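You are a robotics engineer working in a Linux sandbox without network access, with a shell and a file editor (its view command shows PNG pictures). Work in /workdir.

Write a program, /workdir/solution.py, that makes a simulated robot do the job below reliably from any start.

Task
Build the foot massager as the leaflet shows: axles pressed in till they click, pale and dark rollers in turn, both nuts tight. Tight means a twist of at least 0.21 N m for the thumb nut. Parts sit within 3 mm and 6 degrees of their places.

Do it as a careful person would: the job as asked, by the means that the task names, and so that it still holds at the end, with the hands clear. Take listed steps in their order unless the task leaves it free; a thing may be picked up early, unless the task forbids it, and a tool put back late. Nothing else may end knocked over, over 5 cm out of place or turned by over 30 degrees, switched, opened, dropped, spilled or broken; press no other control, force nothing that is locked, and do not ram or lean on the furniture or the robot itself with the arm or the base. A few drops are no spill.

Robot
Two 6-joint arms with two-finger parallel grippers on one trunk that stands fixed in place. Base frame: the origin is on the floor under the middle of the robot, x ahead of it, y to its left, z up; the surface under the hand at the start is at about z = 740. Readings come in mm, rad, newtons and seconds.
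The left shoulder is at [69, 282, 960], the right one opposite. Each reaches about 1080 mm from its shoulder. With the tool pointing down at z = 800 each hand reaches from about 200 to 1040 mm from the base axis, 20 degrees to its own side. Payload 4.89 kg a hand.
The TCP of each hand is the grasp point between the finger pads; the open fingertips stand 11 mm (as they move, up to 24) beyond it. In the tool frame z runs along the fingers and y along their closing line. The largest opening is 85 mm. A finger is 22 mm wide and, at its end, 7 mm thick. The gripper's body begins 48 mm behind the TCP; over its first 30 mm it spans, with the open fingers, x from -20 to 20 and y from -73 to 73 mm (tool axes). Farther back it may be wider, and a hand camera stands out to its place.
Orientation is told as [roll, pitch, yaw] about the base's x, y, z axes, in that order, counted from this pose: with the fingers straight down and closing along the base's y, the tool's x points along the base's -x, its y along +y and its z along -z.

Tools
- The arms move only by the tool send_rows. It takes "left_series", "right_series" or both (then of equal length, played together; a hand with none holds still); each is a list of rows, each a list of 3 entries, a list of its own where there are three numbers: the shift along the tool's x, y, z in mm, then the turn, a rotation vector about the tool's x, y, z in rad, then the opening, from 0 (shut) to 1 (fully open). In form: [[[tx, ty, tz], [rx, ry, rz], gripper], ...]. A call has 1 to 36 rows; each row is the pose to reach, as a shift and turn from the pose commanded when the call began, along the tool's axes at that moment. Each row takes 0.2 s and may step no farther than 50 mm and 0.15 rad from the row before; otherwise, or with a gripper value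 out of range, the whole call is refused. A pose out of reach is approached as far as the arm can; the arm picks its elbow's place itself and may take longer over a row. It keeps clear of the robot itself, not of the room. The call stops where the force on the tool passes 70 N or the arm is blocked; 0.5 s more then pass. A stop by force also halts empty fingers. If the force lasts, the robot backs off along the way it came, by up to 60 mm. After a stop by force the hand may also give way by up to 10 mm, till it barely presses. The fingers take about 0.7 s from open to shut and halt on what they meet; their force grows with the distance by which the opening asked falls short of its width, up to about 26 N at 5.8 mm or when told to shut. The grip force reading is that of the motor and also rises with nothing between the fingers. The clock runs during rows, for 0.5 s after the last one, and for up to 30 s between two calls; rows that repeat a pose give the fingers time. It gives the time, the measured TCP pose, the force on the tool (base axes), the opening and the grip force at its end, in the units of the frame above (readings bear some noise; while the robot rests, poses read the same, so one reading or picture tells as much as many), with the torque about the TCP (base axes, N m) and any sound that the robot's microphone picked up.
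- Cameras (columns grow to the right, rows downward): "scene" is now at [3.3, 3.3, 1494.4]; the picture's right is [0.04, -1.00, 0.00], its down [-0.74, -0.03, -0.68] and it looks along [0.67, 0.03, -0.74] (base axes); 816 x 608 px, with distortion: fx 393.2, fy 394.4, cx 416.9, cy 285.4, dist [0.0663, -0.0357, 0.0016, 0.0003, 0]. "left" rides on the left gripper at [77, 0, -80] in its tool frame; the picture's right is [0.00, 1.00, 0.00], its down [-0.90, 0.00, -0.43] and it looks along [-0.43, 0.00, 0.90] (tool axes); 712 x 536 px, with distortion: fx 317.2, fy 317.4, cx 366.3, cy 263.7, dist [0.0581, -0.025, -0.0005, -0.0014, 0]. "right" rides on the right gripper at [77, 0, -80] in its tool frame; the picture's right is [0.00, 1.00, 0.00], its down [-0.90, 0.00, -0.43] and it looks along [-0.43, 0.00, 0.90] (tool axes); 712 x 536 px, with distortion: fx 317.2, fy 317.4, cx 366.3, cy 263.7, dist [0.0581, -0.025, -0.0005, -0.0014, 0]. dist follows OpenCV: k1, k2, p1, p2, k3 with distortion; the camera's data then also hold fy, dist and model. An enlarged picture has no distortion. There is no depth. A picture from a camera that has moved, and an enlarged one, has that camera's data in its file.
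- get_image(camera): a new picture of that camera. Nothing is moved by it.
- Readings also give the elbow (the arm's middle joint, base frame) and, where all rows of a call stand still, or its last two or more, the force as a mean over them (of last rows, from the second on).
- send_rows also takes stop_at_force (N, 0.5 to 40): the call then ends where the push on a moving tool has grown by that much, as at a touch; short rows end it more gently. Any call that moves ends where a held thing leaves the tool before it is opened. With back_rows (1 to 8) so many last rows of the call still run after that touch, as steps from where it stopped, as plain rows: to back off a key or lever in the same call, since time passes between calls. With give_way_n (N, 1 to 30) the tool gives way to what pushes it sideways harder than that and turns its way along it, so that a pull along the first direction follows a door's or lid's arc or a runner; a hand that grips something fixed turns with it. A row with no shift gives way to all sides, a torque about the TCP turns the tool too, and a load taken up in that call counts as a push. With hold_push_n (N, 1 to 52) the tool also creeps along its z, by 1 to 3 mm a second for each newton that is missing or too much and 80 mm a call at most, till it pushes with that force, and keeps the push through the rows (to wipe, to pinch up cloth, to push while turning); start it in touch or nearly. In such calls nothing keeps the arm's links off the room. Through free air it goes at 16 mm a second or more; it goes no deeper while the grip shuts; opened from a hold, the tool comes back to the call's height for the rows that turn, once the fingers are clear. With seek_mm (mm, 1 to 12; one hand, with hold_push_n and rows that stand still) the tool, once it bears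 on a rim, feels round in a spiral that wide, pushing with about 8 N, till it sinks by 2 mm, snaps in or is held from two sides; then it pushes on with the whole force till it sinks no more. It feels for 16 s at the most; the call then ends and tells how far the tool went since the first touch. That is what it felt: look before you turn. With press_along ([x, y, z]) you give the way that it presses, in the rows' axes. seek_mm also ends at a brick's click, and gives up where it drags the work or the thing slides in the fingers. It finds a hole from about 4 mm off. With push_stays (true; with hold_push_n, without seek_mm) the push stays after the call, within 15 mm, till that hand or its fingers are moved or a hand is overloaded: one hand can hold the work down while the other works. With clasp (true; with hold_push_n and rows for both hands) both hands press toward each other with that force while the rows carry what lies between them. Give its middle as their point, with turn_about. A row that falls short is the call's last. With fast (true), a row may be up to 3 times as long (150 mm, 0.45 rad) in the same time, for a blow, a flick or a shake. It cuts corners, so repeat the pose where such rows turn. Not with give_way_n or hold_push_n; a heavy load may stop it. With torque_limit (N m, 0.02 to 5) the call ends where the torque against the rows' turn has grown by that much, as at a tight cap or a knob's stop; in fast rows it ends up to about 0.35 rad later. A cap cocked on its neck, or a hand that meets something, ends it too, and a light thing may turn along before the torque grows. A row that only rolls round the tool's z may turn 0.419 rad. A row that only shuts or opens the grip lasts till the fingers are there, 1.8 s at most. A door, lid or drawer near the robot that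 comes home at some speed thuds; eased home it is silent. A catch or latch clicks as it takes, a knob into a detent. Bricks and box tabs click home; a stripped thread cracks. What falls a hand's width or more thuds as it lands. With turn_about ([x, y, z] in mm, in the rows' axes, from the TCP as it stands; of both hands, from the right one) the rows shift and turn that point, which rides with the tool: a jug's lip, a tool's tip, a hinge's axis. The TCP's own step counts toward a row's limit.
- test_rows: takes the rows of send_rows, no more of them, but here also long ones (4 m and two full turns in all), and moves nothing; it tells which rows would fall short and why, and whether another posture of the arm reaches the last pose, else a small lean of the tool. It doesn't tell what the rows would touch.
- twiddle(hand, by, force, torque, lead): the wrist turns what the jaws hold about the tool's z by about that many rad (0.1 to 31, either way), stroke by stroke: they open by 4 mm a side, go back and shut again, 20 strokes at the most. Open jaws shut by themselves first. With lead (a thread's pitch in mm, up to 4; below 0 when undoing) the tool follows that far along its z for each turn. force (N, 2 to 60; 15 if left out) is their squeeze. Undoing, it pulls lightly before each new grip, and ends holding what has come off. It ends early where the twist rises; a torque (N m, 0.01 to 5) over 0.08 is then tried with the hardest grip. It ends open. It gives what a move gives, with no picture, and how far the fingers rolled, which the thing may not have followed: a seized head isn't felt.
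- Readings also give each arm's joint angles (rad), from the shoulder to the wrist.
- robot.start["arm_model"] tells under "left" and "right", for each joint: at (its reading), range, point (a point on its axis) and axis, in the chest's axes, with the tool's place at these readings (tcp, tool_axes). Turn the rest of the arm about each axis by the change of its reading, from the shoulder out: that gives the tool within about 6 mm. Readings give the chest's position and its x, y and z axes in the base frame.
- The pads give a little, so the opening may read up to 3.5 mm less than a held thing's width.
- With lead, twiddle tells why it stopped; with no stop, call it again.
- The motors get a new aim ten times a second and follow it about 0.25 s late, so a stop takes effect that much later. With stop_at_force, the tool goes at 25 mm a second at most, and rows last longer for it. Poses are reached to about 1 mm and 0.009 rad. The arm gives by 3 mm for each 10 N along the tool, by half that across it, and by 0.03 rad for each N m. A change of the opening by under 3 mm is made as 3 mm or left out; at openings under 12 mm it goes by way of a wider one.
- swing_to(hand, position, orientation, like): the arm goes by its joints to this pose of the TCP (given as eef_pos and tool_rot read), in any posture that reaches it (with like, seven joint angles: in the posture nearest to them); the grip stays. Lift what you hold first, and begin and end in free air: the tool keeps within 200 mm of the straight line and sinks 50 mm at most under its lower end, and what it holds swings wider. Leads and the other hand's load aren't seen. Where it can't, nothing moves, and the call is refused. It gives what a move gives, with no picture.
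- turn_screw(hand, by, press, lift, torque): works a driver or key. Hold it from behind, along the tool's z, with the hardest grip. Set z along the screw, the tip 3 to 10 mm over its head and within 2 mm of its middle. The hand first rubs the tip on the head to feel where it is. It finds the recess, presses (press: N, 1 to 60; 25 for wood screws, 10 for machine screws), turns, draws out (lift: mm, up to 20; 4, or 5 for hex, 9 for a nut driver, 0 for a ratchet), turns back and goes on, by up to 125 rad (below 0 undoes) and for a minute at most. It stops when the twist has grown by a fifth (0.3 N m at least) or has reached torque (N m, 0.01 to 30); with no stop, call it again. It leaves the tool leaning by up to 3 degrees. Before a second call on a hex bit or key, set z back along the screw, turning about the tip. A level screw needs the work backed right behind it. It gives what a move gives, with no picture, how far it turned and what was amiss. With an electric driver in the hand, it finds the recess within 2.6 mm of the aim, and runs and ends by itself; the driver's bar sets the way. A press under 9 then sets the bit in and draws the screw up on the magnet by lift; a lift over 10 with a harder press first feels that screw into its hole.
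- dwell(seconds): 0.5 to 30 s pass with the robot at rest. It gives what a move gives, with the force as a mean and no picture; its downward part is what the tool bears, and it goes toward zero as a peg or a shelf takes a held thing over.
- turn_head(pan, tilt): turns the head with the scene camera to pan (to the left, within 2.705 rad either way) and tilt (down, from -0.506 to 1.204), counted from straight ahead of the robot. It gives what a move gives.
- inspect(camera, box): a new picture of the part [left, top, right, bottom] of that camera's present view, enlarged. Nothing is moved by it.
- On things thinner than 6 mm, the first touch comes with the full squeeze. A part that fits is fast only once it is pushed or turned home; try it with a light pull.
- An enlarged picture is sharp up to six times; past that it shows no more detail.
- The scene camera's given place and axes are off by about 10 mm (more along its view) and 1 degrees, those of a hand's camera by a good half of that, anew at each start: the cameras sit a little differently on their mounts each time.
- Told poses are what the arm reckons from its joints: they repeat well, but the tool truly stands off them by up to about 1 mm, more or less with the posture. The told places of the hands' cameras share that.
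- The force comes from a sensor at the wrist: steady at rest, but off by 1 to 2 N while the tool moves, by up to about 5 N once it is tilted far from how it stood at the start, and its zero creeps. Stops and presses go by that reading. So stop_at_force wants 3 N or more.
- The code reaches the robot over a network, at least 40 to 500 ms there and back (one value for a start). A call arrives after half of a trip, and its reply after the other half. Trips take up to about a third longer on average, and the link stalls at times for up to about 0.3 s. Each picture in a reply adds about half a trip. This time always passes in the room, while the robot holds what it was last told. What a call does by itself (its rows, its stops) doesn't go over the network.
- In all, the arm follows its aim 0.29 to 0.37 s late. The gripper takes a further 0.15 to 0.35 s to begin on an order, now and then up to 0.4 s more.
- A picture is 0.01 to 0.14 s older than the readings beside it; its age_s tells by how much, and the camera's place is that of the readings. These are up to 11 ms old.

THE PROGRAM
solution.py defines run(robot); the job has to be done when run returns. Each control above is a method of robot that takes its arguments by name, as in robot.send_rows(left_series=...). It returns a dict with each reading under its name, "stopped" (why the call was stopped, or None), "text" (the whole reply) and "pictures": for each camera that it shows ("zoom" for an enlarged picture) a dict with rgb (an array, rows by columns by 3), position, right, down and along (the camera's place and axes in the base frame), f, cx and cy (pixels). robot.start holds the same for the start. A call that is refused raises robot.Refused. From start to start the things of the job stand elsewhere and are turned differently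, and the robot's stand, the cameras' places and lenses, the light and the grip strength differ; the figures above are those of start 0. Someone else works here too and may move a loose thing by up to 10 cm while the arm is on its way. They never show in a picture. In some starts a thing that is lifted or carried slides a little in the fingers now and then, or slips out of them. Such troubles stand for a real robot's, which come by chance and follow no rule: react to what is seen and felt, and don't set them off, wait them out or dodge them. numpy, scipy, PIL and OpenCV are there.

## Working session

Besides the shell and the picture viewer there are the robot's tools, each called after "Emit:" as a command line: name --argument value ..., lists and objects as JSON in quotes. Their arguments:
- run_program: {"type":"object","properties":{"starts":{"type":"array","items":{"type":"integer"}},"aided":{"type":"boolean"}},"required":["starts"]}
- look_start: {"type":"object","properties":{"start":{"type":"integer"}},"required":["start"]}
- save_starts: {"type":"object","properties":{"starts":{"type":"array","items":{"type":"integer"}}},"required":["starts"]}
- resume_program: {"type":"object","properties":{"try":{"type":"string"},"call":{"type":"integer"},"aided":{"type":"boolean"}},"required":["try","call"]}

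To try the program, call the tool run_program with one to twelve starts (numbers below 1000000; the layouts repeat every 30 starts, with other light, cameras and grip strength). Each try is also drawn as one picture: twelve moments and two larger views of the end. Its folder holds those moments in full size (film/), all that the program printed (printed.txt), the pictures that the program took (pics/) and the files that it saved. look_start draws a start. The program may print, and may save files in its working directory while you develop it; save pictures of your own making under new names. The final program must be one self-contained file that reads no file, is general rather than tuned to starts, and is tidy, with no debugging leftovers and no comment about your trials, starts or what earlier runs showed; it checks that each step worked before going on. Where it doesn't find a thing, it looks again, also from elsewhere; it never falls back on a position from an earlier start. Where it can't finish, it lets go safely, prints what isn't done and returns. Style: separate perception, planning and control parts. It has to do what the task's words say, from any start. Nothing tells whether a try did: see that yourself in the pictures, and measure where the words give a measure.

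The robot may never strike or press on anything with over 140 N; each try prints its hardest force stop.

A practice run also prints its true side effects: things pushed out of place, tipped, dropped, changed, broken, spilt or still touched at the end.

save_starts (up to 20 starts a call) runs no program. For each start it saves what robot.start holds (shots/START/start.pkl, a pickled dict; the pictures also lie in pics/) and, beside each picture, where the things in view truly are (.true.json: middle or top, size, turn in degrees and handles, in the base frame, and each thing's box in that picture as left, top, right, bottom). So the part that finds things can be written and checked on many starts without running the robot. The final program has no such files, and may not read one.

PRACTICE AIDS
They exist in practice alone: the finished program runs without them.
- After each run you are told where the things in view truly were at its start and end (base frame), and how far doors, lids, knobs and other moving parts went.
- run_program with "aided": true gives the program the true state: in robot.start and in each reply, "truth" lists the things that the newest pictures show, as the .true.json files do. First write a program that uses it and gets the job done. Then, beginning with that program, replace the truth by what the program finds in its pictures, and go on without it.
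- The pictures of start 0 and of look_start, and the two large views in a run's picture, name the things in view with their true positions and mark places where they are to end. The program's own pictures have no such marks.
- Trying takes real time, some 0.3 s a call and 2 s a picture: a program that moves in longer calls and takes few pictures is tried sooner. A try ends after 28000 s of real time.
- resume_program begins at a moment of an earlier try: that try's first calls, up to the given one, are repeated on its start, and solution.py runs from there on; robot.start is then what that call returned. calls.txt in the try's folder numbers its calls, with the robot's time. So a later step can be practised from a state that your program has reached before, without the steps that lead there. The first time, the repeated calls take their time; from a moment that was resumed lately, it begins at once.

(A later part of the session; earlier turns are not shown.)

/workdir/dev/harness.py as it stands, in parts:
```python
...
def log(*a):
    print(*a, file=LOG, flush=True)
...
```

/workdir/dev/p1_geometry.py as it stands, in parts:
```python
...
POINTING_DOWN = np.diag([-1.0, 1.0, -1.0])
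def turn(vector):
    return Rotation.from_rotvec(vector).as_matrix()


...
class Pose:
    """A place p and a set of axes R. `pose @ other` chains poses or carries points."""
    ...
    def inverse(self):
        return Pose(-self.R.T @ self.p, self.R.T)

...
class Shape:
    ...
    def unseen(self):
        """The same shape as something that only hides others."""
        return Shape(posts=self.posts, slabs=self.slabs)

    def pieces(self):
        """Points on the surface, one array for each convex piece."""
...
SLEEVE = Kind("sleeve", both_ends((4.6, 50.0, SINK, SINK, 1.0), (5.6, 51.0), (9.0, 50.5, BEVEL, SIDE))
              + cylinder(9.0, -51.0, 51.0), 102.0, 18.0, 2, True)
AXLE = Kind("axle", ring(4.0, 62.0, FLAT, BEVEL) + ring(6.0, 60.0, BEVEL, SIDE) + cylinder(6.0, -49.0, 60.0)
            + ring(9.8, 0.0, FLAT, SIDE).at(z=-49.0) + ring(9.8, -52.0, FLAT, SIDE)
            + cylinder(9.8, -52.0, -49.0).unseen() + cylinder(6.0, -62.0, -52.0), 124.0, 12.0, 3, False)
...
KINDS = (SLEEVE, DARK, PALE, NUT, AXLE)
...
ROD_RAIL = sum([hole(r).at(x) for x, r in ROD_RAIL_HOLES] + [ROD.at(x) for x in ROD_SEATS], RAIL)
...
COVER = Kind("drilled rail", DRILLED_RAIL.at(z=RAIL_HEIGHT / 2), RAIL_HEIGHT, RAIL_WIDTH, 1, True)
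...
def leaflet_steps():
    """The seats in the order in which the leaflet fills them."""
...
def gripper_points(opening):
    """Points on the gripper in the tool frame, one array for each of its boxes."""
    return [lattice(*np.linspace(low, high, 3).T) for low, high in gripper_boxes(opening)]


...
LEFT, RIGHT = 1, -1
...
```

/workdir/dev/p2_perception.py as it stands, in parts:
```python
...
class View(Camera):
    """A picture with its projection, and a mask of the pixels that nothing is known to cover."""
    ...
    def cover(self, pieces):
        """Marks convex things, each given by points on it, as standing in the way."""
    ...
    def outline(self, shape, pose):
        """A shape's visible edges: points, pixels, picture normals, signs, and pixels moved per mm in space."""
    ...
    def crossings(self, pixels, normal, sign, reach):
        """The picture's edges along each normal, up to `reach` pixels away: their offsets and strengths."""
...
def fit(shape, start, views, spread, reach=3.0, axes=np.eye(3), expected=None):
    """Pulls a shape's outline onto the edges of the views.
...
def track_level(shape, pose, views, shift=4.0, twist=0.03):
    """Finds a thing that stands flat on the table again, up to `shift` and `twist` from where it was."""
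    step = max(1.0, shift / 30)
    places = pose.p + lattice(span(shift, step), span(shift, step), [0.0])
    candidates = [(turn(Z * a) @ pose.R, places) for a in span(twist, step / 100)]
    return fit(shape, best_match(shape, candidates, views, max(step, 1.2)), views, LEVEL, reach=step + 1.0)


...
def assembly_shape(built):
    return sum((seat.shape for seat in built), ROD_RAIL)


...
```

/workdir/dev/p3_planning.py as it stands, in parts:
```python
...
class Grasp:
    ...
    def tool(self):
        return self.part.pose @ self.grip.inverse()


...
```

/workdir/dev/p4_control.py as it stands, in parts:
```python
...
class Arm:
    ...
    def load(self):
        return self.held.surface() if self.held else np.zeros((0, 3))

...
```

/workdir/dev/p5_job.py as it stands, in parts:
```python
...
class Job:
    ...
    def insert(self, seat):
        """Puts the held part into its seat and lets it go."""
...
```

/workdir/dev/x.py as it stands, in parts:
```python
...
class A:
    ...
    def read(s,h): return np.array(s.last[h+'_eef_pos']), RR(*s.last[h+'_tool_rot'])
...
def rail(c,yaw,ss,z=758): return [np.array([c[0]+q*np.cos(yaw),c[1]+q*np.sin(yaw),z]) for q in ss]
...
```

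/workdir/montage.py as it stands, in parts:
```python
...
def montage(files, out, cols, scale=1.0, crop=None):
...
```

View /workdir/runs/013_start0/film.png

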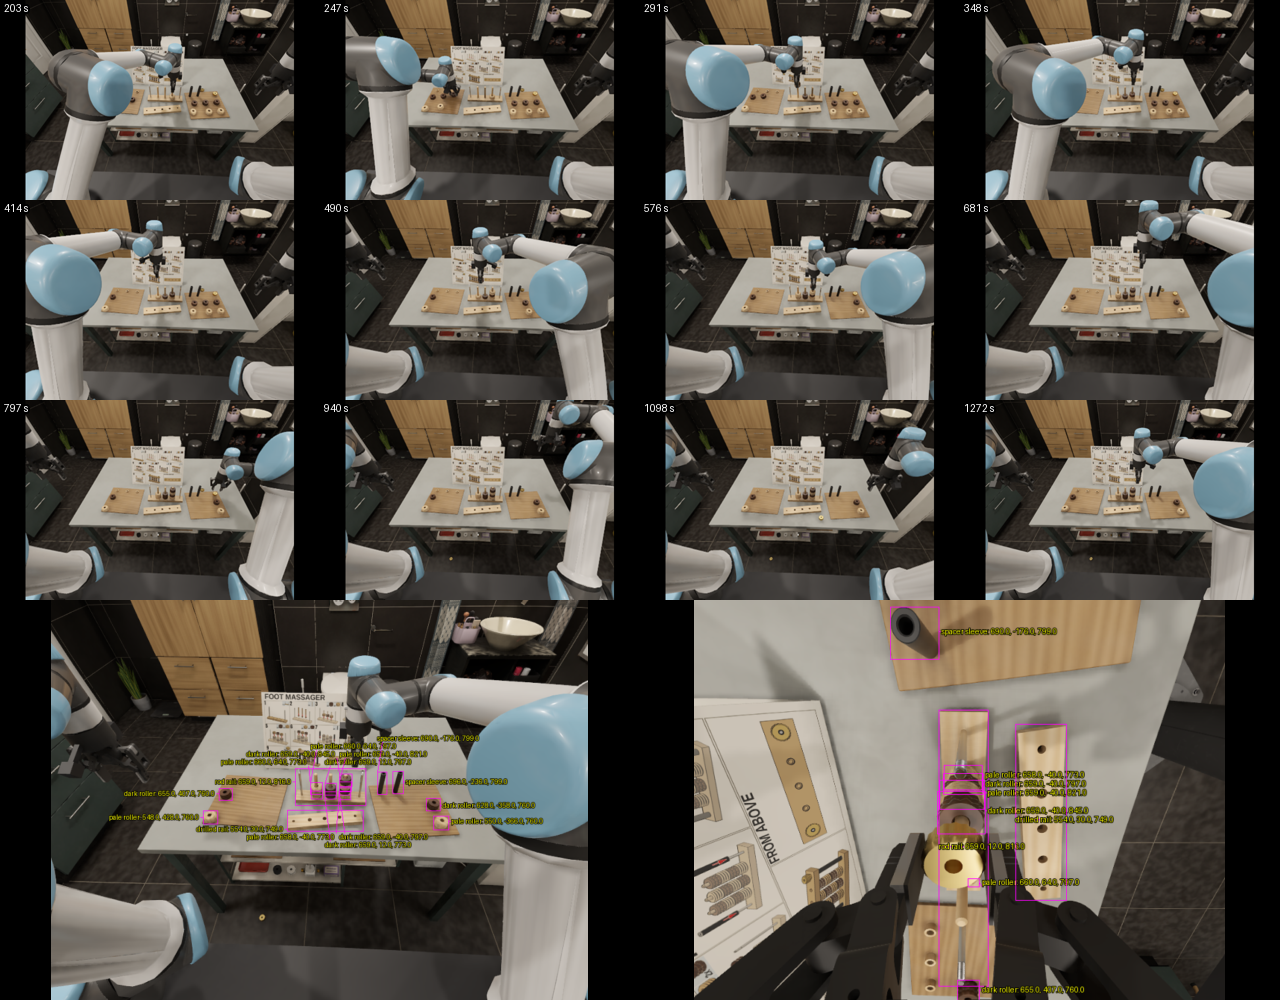

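```bash
cd /workdir; head -5 runs/012_start0/calls.txt; wc -l runs/01[123]_start0/calls.txt; sed -n '108,116p' runs/012_start0/calls.txt; echo;  head -3 runs/013_start0/calls.txt; sed -n '108,116p;384,390p' runs/013_start0/calls.txt; head -20 runs/013_start0/log.txt | cut -c1-200; ls runs/013_start0/pics | head
```

```text
1 3.1 s send_rows
2 5.0 s send_rows
3 5.1 s get_image
4 7.9 s send_rows
5 8.0 s get_image
  115 runs/011_start0/calls.txt
  401 runs/012_start0/calls.txt
  643 runs/013_start0/calls.txt
 1159 total
108 202.1 s send_rows
109 203.4 s send_rows
110 203.5 s get_image
111 204.9 s test_rows
112 206.8 s send_rows
113 209.9 s send_rows
114 216.0 s send_rows
115 216.1 s get_image
116 218.2 s send_rows

1 3.1 s send_rows
2 5.0 s send_rows
3 5.1 s get_image
108 202.1 s send_rows
109 203.4 s send_rows
110 203.5 s get_image
111 204.9 s test_rows
112 206.8 s send_rows
113 209.9 s send_rows
114 216.0 s send_rows
115 216.1 s get_image
116 218.2 s send_rows
384 769.2 s send_rows
385 770.3 s send_rows
386 770.4 s get_image
387 770.9 s test_rows
388 772.0 s send_rows
389 775.5 s send_rows
390 775.6 s get_image
== right nut (call 386, t 0)
  #388 772.0 send r n2  [659.0, 11.9, 1003.0] [-0.009, -0.005, 1.564] F [0.4, 0.4, -0.1] M 0.0 w 60.3 0.1  
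!! SETBACK the right hand was held up: out of reach
== recover right nut (call 388, t 772.0)
  #389 775.5 send r n13  [650.1, -108.0, 1019.8] [0.0, 0.002, 0.002] F [0.3, 0.3, 0.5] M -0.01 w 85.1 0.0  
  #390 look d[-0.13 -0.02 -0.52] r[-1.19  3.55  2.51]
  #391 777.6 send r n6  [769.8, -278.0, 1030.1] [0.002, 0.003, 0.003] F [0.3, 0.2, 0.5] M 0.01 w 85.1 0.0  
  #392 look d[-0.64  0.18  0.36] r[-0.77  3.77  3.31]
  #393 780.0 send r n8  [740.2, -428.1, 1009.8] [0.0, -0.002, 0.901] F [0.1, 0.5, 0.3] M 0.0 w 85.1 0.0  
  #394 look d[-0.07 -0.12 -0.41] r[ 1.01 -1.55  0.14]
  #395 782.5 send r n8  [620.8, -418.4, 1009.5] [-0.002, -0.005, 0.002] F [0.7, 0.0, 0.7] M 0.0 w 85.1 0.1  
  #396 look d[ 0.69 -0.07 -0.71] r[-2.4  -3.15  1.81]
    track_level 0.4s 4.0 s0.46 v1.00
    track_level 1.0s 20.0 s0.46 v1.00
    track_level 1.9s 120.0 s0.34 v1.00
    track_assembly 3.3s None
    seated_match 0.0s right nut s0.08 v1.00 c0.00 d[0.32 0.02 0.27]
    find_parts 3.2s nut up=False want 2: [([709.0, -365.0, 758.0], 0), ([753.0, -279.0, 754.0], 25)]
== right nut (call 396, t 782.5)
  #398 791.2 send r n4  [709.0, -364.9, 948.0] [-0.003, 0.0, -0.154] F [-0.3, -0.2, 0.8] M -0.01 w 46.2 0.2  
437_right.json
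437_right.png
441_right.json
441_right.png
443_right.json
443_right.png
445_right.json
445_right.png
447_right.json
447_right.png
```

```bash
cd /workdir; grep -n "SETBACK\|heard" runs/013_start0/log.txt | cut -c1-200; awk '/SETBACK the rod rail is not/{c++} c==1' runs/013_start0/log.txt | grep -v "track_level" | head -70 | cut -c1-190
```

```text
3:!! SETBACK the right hand was held up: out of reach
36:!! SETBACK the rod rail is not where it was
67:  #432 863.1 send r n17  [509.3, -114.5, 952.2] [0.005, -0.002, 0.41] F [0.3, 0.2, 0.7] M 0.01 w 0.0 15.8 stopped in row 8 (right hand): the held thing left the tool; the commanded pose is now the 
68:!! SETBACK the nut is not in the hand
70:  #433 864.8 send r n5  [650.6, -107.9, 1019.5] [0.003, 0.002, 0.002] F [-0.2, 0.1, 0.8] M 0.0 w 85.1 0.1  {'heard': 'thud, thud'}
87:!! SETBACK the left hand was held up: out of reach
185:!! SETBACK the rod rail is not where it was
288:!! SETBACK the rod rail is not where it was
391:!! SETBACK the rod rail is not where it was
392:!! SETBACK too many setbacks
!! SETBACK the rod rail is not where it was
== recover right nut (call 408, t 809.0)
  #410 815.8 send r n11  [500.2, -117.8, 951.9] [0.0, 0.002, 0.515] F [0.3, 0.1, -0.4] M 0.0 w 31.4 25.7  
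  #411 823.7 send r n36 {'stop_at_force': 6.0} [500.6, -117.4, 780.0] [0.0, 0.004, 0.517] F [0.4, 0.3, -0.1] M 0.01 w 31.4 25.9  
  #412 825.8 send r n7 {'stop_at_force': 4.0} [500.6, -117.4, 767.9] [0.0, 0.002, 0.517] F [0.5, 0.1, 0.7] M 0.01 w 31.4 25.8 stopped in row 7 (right hand): TOUCH 
  #413 827.1 send r n1  [500.6, -117.3, 767.9] [0.0, 0.004, 0.517] F [0.5, 0.2, 1.0] M 0.02 w 40.0 0.0  
  #414 828.2 send r n2  [500.6, -116.9, 812.4] [0.0, 0.002, 0.515] F [0.3, 0.1, 0.7] M 0.0 w 40.0 0.0  
  #415 830.1 send r n6  [500.1, -117.2, 948.9] [0.0, 0.001, 0.517] F [0.3, -0.1, 0.5] M 0.0 w 40.0 0.1  
  #416 831.8 send r n5  [649.6, -106.9, 1019.8] [-0.003, -0.001, 0.007] F [-0.1, 0.4, 0.7] M -0.01 w 85.1 0.1  
  #417 look d[-1.32  1.29 -0.21] r[-4.24 -1.79  8.43]
  #418 834.1 send r n6  [771.7, -278.3, 1030.5] [0.002, -0.002, 0.0] F [-0.1, 0.1, 0.8] M 0.0 w 85.1 0.0  
  #419 look d[0.88 0.15 0.67] r[-0.91 -1.53  0.53]
  #420 836.5 send r n8  [741.1, -427.9, 1010.2] [0.0, -0.003, 0.901] F [0.3, 0.5, 0.6] M 0.01 w 85.1 0.1  
  #421 look d[ 1.11 -0.24  0.11] r[ 1.99 -2.88  0.68]
  #422 839.0 send r n8  [620.7, -418.4, 1009.9] [0.0, -0.002, 0.0] F [0.5, 0.0, 0.5] M 0.0 w 85.1 0.1  
  #423 look d[ 0.19 -0.39 -0.12] r[-1.58 -0.42 -0.14]
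    track_assembly 2.9s None
    seated_match 0.0s right nut s0.07 v1.00 c0.00 d[-0.04  0.76 -0.05]
    find_parts 3.2s nut up=False want 2: [([499.0, -117.0, 750.0], 0), ([753.0, -279.0, 753.0], 24)]
== right nut (call 423, t 839.0)
  #425 848.6 send r n9  [498.7, -117.5, 948.6] [0.002, -0.002, 0.34] F [0.0, 0.0, 1.3] M 0.0 w 46.2 0.1  
  #426 855.1 send r n29 {'stop_at_force': 6.0} [499.7, -117.2, 813.4] [0.002, -0.002, 0.342] F [0.6, -0.2, 0.9] M 0.02 w 46.2 0.0  
  #427 look d[-0.03  0.27  0.51] r[1.13 0.37 5.35]
    confirm_part 0.1s nut [ 499.48 -117.25  749.96] t0 d[0.53 0.41 0.18] r[0. 0. 0.]
  #428 856.5 send r n2  [499.8, -117.4, 798.6] [0.002, 0.0, 0.342] F [0.2, 0.0, 1.1] M 0.01 w 46.2 0.0  
  #429 858.6 send r n7 {'stop_at_force': 6.0} [499.7, -117.3, 768.5] [0.002, 0.0, 0.342] F [0.5, 0.0, 1.1] M 0.01 w 46.2 0.0  
  #430 860.4 send r n1  [499.7, -117.3, 768.6] [0.002, -0.002, 0.335] F [0.2, 0.1, 1.0] M 0.01 w 31.8 25.6  
    plan_placements 0.1s (1.56 0 5.1) (1.30 0 5.2) (1.82 0 5.6)
  #432 863.1 send r n17  [509.3, -114.5, 952.2] [0.005, -0.002, 0.41] F [0.3, 0.2, 0.7] M 0.01 w 0.0 15.8 stopped in row 8 (right hand): the held thing left the tool; the commanded pose is n
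!! SETBACK the nut is not in the hand
== recover right nut (call 432, t 863.1)
  #433 864.8 send r n5  [650.6, -107.9, 1019.5] [0.003, 0.002, 0.002] F [-0.2, 0.1, 0.8] M 0.0 w 85.1 0.1  {'heard': 'thud, thud'}
  #434 look d[-0.14  0.01 -0.44] r[2.32 2.54 3.19]
  #435 867.0 send r n6  [770.1, -278.3, 1030.1] [-0.001, 0.002, -0.005] F [0.4, 0.0, 0.5] M -0.01 w 85.1 0.1  
  #436 look d[-0.67  0.4   0.23] r[-3.3   2.83 -5.04]
  #437 869.4 send r n8  [740.7, -428.1, 1010.6] [-0.002, -0.002, 0.902] F [0.6, 0.0, 0.6] M -0.01 w 85.1 0.0  
  #438 look d[ 0.34 -0.07  0.66] r[-0.98 -1.57  2.17]
  #439 871.9 send r n8  [620.0, -418.1, 1009.6] [-0.002, -0.005, -0.002] F [0.3, 0.0, 1.2] M 0.01 w 85.1 0.1  
  #440 look d[-0.52 -0.19 -0.25] r[-3.5 -4.  -1.8]
    track_assembly 3.3s None
    seated_match 0.0s right nut s0.09 v1.00 c0.00 d[ 0.32 -0.4   0.18]
    find_parts 2.3s nut up=False want 2: [([753.0, -279.0, 753.0], 24)]
    find_parts 0.8s nut up=False want 1: []
  #441 880.4 send r n5  [450.4, -457.5, 1049.5] [-0.002, -0.002, -0.002] F [0.3, -0.1, 0.6] M 0.01 w 85.1 0.0  
  #442 883.5 send l n10  [649.3, 151.7, 1092.6] [0.0, -0.005, -0.003] F [0.1, 0.2, -0.1] M 0.01 w 85.1 0.0  
!! SETBACK the left hand was held up: out of reach
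== recover right nut (call 442, t 883.5)
  #443 884.8 send l n3  [650.3, 152.7, 1020.3] [0.0, -0.002, -0.003] F [0.1, 0.5, 0.2] M 0.02 w 85.1 0.1  
  #444 look d[-0.5   1.09  0.44] r[ 1.21 -0.48 -2.86]
  #445 887.0 send l n6  [770.0, 322.8, 1029.8] [0.0, 0.0, -0.003] F [0.2, 0.1, -0.1] M 0.01 w 85.1 0.1  
  #446 look d[-0.59  0.45  0.14] r[ 1.05 -0.49 -3.16]
  #447 889.5 send l n8  [740.3, 471.7, 1009.3] [0.002, -0.002, -0.897] F [0.0, -0.6, 0.5] M -0.01 w 85.1 0.1  
  #448 look d[ 0.18 -0.82 -0.61] r[-0.2  -1.54  3.06]
  #449 891.9 send l n8  [619.9, 462.6, 1009.6] [-0.002, -0.001, 0.0] F [-0.1, 0.1, 0.5] M 0.0 w 85.1 0.0  
  #450 look d[-0.45  0.95 -0.34] r[-0.62 -1.01 -0.23]
    track_assembly 3.8s None
    seated_match 0.0s right nut s0.40 v0.72 c0.02 d[-0.34 -0.08 -0.35]
    find_parts 0.2s nut up=False want 1: []
    find_parts 0.2s nut up=False want 1: []
  #451 898.2 send l n5  [450.0, 501.2, 1050.3] [-0.002, -0.003, 0.0] F [0.4, -0.3, 0.1] M -0.01 w 85.1 0.0  
  #452 901.8 send r n10  [650.5, -108.8, 1019.4] [-0.002, 0.0, -0.002] F [0.1, 0.0, 0.9] M 0.01 w 85.1 0.0  
  #453 look d[ 0.43 -0.54 -0.58] r[-2.51  1.69 -0.91]
  #454 904.7 send r n6  [770.3, -277.9, 1030.4] [-0.002, 0.0, -0.002] F [0.3, 0.0, 0.7] M -0.01 w 85.1 0.0  
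  #455 look d[-0.18  0.23  0.51] r[-2.97  1.83 -1.1 ]
  #456 907.2 send r n8  [740.1, -427.3, 1010.0] [0.002, -0.002, 0.899] F [0.4, 0.0, 0.9] M 0.0 w 85.1 0.2  
  #457 look d[-0.05  0.58 -0.15] r[ 1.65 -0.14 -1.34]
  #458 909.7 send r n8  [620.5, -417.5, 1009.7] [0.0, -0.002, 0.0] F [0.4, 0.4, 0.6] M 0.01 w 85.1 0.0  
  #459 look d[ 0.2   0.1  -0.32] r[-0.98 -1.74  0.59]
    track_assembly 3.7s None
    seated_match 0.0s right nut s0.12 v1.00 c0.00 d[-0.31  0.1  -0.16]
```

```bash
cd /workdir; cat runs/012_start0/pics/$(ls runs/012_start0/pics | grep zoom.json | head -1); ls runs/012_start0/pics | grep png | tr '\n' ' '; ls runs/012_start0/state | tr '\n' ' '; grep -E "look" runs/012_start0/log.txt | awk '{printf $1" "}'
```

```text
{"position": [659.7, 62.0, 1007.3], "right": [1.0, -0.0094, -0.0011], "down": [-0.0079, -0.9016, 0.4324], "along": [-0.005, -0.4323, -0.9017], "f": 809.8, "cx": 348.5, "cy": 165.7, "age_s": 0.023}136_left.png 142_left.png 145_left.png 147_left.png 149_left.png 151_left.png 156_left.png 164_left.png 165_zoom.png 171_left.png 177_left.png 184_left.png 185_zoom.png 191_left.png 197_left.png 204_left.png 205_zoom.png 213_left.png 214_zoom.png 220_left.png 225_left.png 233_left.png 234_zoom.png 240_left.png 245_left.png 253_left.png 254_zoom.png 259_left.png 266_right.png 274_right.png 275_zoom.png 280_right.png 286_right.png 293_right.png 294_zoom.png 299_right.png 305_right.png 312_right.png 313_zoom.png 319_right.png 324_right.png 332_right.png 333_zoom.png 338_right.png 343_right.png 351_right.png 352_zoom.png 357_right.png 363_right.png 370_right.png 371_zoom.png 376_right.png 382_right.png 389_right.png 390_zoom.png 392_right.png 393_zoom.png 398_right.png 404_right.png 411_right.png 412_zoom.png 417_right.png 423_right.png 430_right.png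 435_right.png 441_right.png 448_right.png 449_zoom.png 110.pkl 115.pkl 124.pkl 141.pkl 159.pkl 185.pkl 203.pkl 221.pkl 240.pkl 258.pkl 276.pkl 294.pkl 312.pkl 330.pkl 351.pkl 369.pkl 386.pkl 401.pkl #115 #118 #120 #122 #124 #128 #135 #141 #146 #153 #159 #164 #171 #179 #185 #190 #197 #203 #208 #215 #221 #227 #234 #240 #245 #252 #258 #263 #270 #276 #281 #288 #294 #299 #306 #312 #317 #324 #330 #335 #342 #345 #351 #356 #363 #369 #374 #381 #386 #391 #398 
```

```bash
cd /workdir; cat > dev/t4.py <<'E'
"""offline access to a run's pictures: shots(run) -> list of dict(call, view, zoom, job, after)"""
import sys,os,re,json,glob,pickle,time
D='/workdir/dev/'
exec(''.join(open(D+f).read() for f in ('p1_geometry.py','p2_perception.py','p3_planning.py','p4_control.py','p5_job.py')))
np.set_printoptions(precision=2,suppress=True,linewidth=190)
sys.path.insert(0,'/workdir'); from montage import montage
KIND_BY_NAME = {k.name: k for k in KINDS + (COVER,)}
class _U(pickle.Unpickler):
    def persistent_load(s, pid): return KIND_BY_NAME[pid[1]] if pid[0] == 'kind' else globals()[pid[1]] if pid[0] == 'class' else None
def restore(run,call): return _U(open(f'/workdir/runs/{run}/state/{call}.pkl','rb')).load()
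def pic(f):
    d=json.load(open(f[:-4]+'.json')); d['rgb']=cv2.imread(f)[:,:,::-1].copy(); return d
def index(run):
    """call -> (file, zoom file, width, hand, next log word)"""
    files=sorted(glob.glob(f'/workdir/runs/{run}/pics/*.png'),key=lambda f:int(os.path.basename(f).split('_')[0]))
    files=[f for f in files if not os.path.basename(f).startswith('000') and 'scene' not in f]
    L=open(f'/workdir/runs/{run}/log.txt').read().split('\n'); w={'l':85.,'r':85.}; out={}; k=0; h='r'
    for i,l in enumerate(L):
        m=re.match(r'  #\d+ [\d.]+ \w+ (l|r) .* w ([\d.]+)',l)
        if m: h=m[1]; w[h]=float(m[2])
        m=re.match(r'  #(\d+) look',l)
        if m and k<len(files):
            f=files[k]; k+=1; z=None
            if k<len(files) and 'zoom' in files[k]: z=files[k]; k+=1
            hand='left' if 'left' in f else 'right'
            out[int(m[1])]=(f,z,w[hand[0]],hand,(L[i+1].split() or [''])[0])
    return out
def state_at(run,call):
    cs=sorted(int(os.path.basename(f)[:-4]) for f in glob.glob(f'/workdir/runs/{run}/state/*.pkl'))
    return restore(run,max([c for c in cs if c<call] or cs[:1]))
def view(job,f,width,hand):
    arm=job.arms[LEFT if hand=='left' else RIGHT]; v=View(pic(f),arm.correction); m=np.median(arm.mounts,axis=0)
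    v.tool=v.told@Pose(m[:3],turn(m[3:])).inverse(); v.cover(v.tool@b for b in gripper_points(width)[:9]); return v
def draw(v,items,scale=1):
    im=v.rgb[:,:,::-1].copy(); im[v.free==0]=im[v.free==0]//2+np.array([60,0,0],np.uint8)
    im=cv2.resize(im,None,fx=scale,fy=scale,interpolation=cv2.INTER_CUBIC)
    for shape,pose in items:
        p,u,n,s,sl=v.outline(shape,pose)
        if not len(u): continue
        off,st=v.crossings(u,n,s,2.5); hit=(st*(np.abs(off)<np.maximum(.9,.4*np.linalg.norm(sl,axis=1,keepdims=True)))).max(1)
        for q,h in zip(u,hit): cv2.circle(im,tuple(np.round((q+.5)*scale-.5).astype(int).tolist()),1,(0,255,0) if h>.5 else (0,0,255),-1)
    return im
E
cat > /tmp/a.py <<'E'
exec(open('/workdir/dev/t4.py').read())
run='012_start0'; I=index(run); S=leaflet_steps(); ims=[]
for c in (203,324,330,369):
    job=state_at(run,c); f,z,w,h,nx=I[c]; v=view(job,f,w,h); b=job.scene.built
    if nx!='locate_held': b=S[:len(b)+1]
    m=track_level(assembly_shape(b),job.scene.rail,[v]); print(c,nx,m.support)
    ims.append(draw(v,[(assembly_shape(b),m.pose)],2)[150:1000,480:1000])
montage(ims,'/workdir/v/m1.png',4,0.75)
E
python3 /tmp/a.py
```

```text
203 track_level 0.5896242260932922
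324 locate_held 0.0
330 track_level 0.6041157841682434
369 track_level 0.6016584634780884
```

View /workdir/v/m1.png

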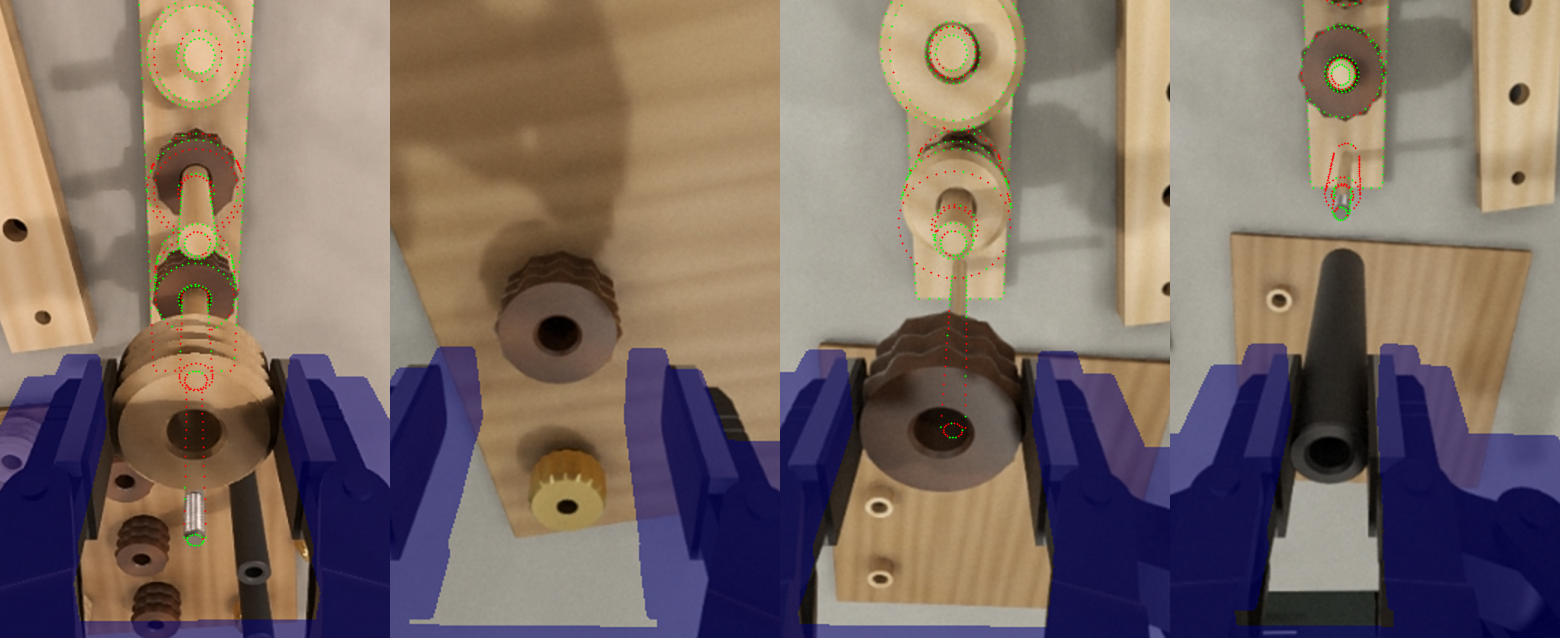

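```bash
cd /workdir; python3 - <<'E'
p='dev/t4.py'; s=open(p).read()
s=s.replace("    L=open(","    if not os.path.exists(f'/workdir/runs/{run}/pics/000_left.png'): files=files[1:]\n    L=open(")
open(p,'w').write(s)
E
sed -i 's/\[150:1000,480:1000\]/[0:900,480:1000]/' /tmp/a.py; python3 /tmp/a.py
```

```text
203 track_level 0.7438533902168274
324 locate_held 0.677875280380249
330 track_level 0.6079782247543335
369 track_level 0.7453562021255493
```

View /workdir/v/m1.png

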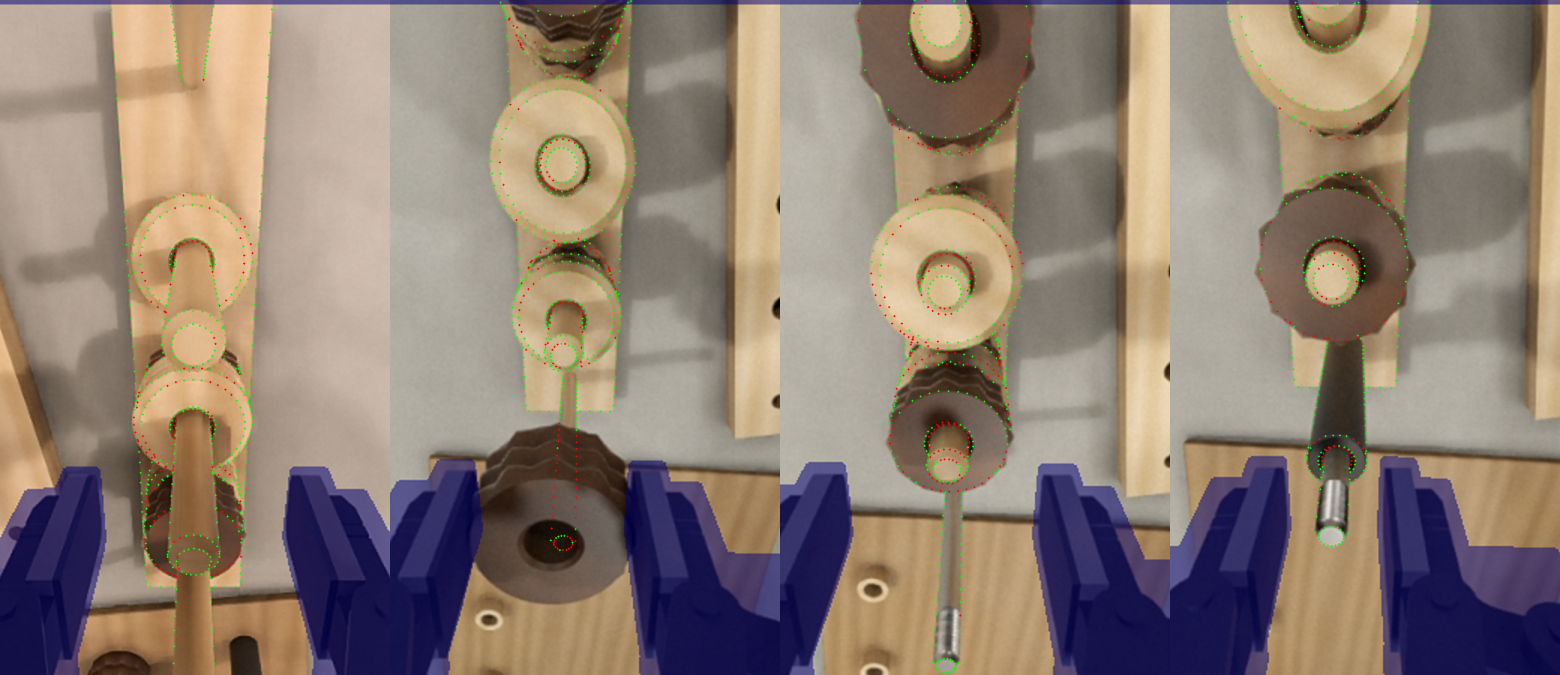

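```bash
cd /workdir; cat > /tmp/a.py <<'E'
exec(open('/workdir/dev/t4.py').read())
S=leaflet_steps()
def rigid_of(b): return sum((seat.shape if seat.kind in (AXLE,COVER) else seat.shape.unseen() for seat in b), ROD_RAIL)
for run in ('011_start0','012_start0'):
  I=index(run)
  for c,(f,z,w,h,nx) in I.items():
    if nx not in('locate_held','track_level','track_assembly'): continue
    job=state_at(run,c); v=view(job,f,w,h); b=job.scene.built; seat=S[len(b)]
    if nx=='locate_held':
        g=Pose((0,0,{AXLE:60,SLEEVE:50}.get(seat.kind,17)),POINTING_DOWN@turn(Z*np.pi/2*0))
        v.cover(v.tool@g@p for p in seat.kind.shape.pieces())
    elif c!=118: b=S[:len(b)+1]
    out=[]
    for d in ((0,0,0),(52,0,0),(-52,0,0),(15,0,0),(0,12,0)):
        m=track_level(assembly_shape(b),job.scene.rail@Pose(d),[v]); r=fit(rigid_of(b),m.pose,[v],(0.7, 0.7, 0.5, 0.001, 0.001, 0.005), reach=1.0)
        out.append(f'{m.support:.2f}/{r.support:.2f}')
        if not any(d): out.append(f'v{r.seen:.2f} |')
    print(c,nx[:3],len(b),*out)
E
python3 /tmp/a.py
```

```text
47 loc 0 0.97/0.97 v0.53 | 0.87/0.86 0.81/0.80 0.52/0.51 0.34/0.33
54 tra 1 0.85/0.85 v0.74 | 0.42/0.41 0.49/0.50 0.42/0.42 0.24/0.24
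66 loc 1 0.95/0.95 v0.45 | 0.57/0.57 0.62/0.62 0.62/0.63 0.36/0.36
73 tra 2 0.86/0.87 v0.83 | 0.48/0.49 0.49/0.47 0.43/0.43 0.27/0.27
85 loc 2 0.87/0.87 v0.51 | 0.45/0.45 0.66/0.66 0.53/0.52 0.27/0.32
92 tra 3 0.79/0.79 v0.85 | 0.53/0.54 0.58/0.58 0.38/0.38 0.27/0.27
104 loc 3 0.80/0.80 v0.58 | 0.60/0.61 0.65/0.64 0.35/0.36 0.23/0.22
110 tra 4 0.76/0.85 v0.69 | 0.44/0.69 0.53/0.62 0.37/0.43 0.28/0.31
124 tra 5 0.95/0.95 v0.15 | 0.37/0.37 0.58/0.63 0.45/0.47 0.59/0.59
135 loc 4 0.76/0.79 v0.62 | 0.47/0.64 0.68/0.69 0.34/0.39 0.25/0.27
141 tra 5 0.79/0.87 v0.82 | 0.53/0.65 0.57/0.68 0.36/0.43 0.29/0.31
153 loc 5 0.79/0.84 v0.56 | 0.48/0.56 0.46/0.44 0.36/0.40 0.33/0.34
159 tra 6 0.77/0.89 v0.79 | 0.46/0.62 0.46/0.62 0.40/0.49 0.29/0.33
171 loc 6 0.75/0.86 v0.50 | 0.51/0.63 0.46/0.70 0.31/0.43 0.27/0.28
179 loc 6 0.75/0.86 v0.50 | 0.52/0.61 0.50/0.71 0.32/0.46 0.24/0.24
185 tra 7 0.72/0.91 v0.63 | 0.54/0.72 0.48/0.67 0.28/0.34 0.31/0.33
197 loc 7 0.76/0.85 v0.56 | 0.48/0.76 0.59/0.75 0.32/0.49 0.33/0.38
203 tra 8 0.74/0.88 v0.80 | 0.45/0.68 0.46/0.63 0.31/0.37 0.27/0.27
215 loc 8 0.78/0.87 v0.51 | 0.41/0.59 0.43/0.47 0.37/0.47 0.26/0.30
221 tra 9 0.71/0.84 v0.78 | 0.45/0.59 0.48/0.58 0.36/0.45 0.28/0.32
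234 loc 9 0.69/0.79 v0.57 | 0.48/0.43 0.44/0.61 0.28/0.28 0.27/0.30
240 tra 10 0.68/0.87 v0.79 | 0.34/0.51 0.43/0.61 0.40/0.50 0.29/0.33
252 loc 10 0.66/0.83 v0.53 | 0.46/0.55 0.44/0.72 0.32/0.45 0.26/0.29
258 tra 11 0.65/0.88 v0.79 | 0.43/0.60 0.42/0.65 0.33/0.43 0.27/0.29
270 loc 11 0.68/0.88 v0.49 | 0.44/0.71 0.47/0.59 0.34/0.49 0.27/0.30
276 tra 12 0.70/0.88 v0.59 | 0.45/0.64 0.54/0.64 0.27/0.40 0.30/0.32
288 loc 12 0.68/0.80 v0.60 | 0.35/0.37 0.42/0.55 0.32/0.43 0.25/0.24
294 tra 13 0.65/0.82 v0.90 | 0.37/0.52 0.37/0.43 0.30/0.36 0.27/0.28
306 loc 13 0.68/0.88 v0.51 | 0.45/0.40 0.48/0.74 0.30/0.31 0.28/0.32
312 tra 14 0.66/0.87 v0.84 | 0.39/0.50 0.40/0.55 0.22/0.30 0.23/0.26
324 loc 14 0.72/0.88 v0.49 | 0.40/0.69 0.40/0.37 0.28/0.34 0.23/0.27
330 tra 15 0.61/0.89 v0.68 | 0.41/0.59 0.39/0.44 0.28/0.33 0.24/0.27
342 loc 15 0.76/0.89 v0.47 | 0.45/0.48 0.42/0.43 0.57/0.58 0.31/0.31
345 loc 15 0.77/0.89 v0.47 | 0.43/0.43 0.38/0.43 0.51/0.54 0.29/0.40
351 tra 16 0.68/0.94 v0.65 | 0.43/0.66 0.33/0.58 0.39/0.54 0.34/0.40
363 loc 16 0.73/0.85 v0.66 | 0.43/0.61 0.37/0.31 0.33/0.46 0.28/0.34
369 tra 17 0.75/0.94 v0.49 | 0.36/0.52 0.43/0.52 0.23/0.27 0.27/0.27
381 loc 17 0.65/0.78 v0.47 | 0.33/0.46 0.41/0.61 0.21/0.19 0.30/0.30
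386 tra 18 0.91/0.91 v0.89 | 0.63/0.63 0.66/0.66 0.37/0.37 0.19/0.19
398 loc 18 0.84/0.82 v0.60 | 0.53/0.62 0.34/0.34 0.31/0.33 0.19/0.19
```

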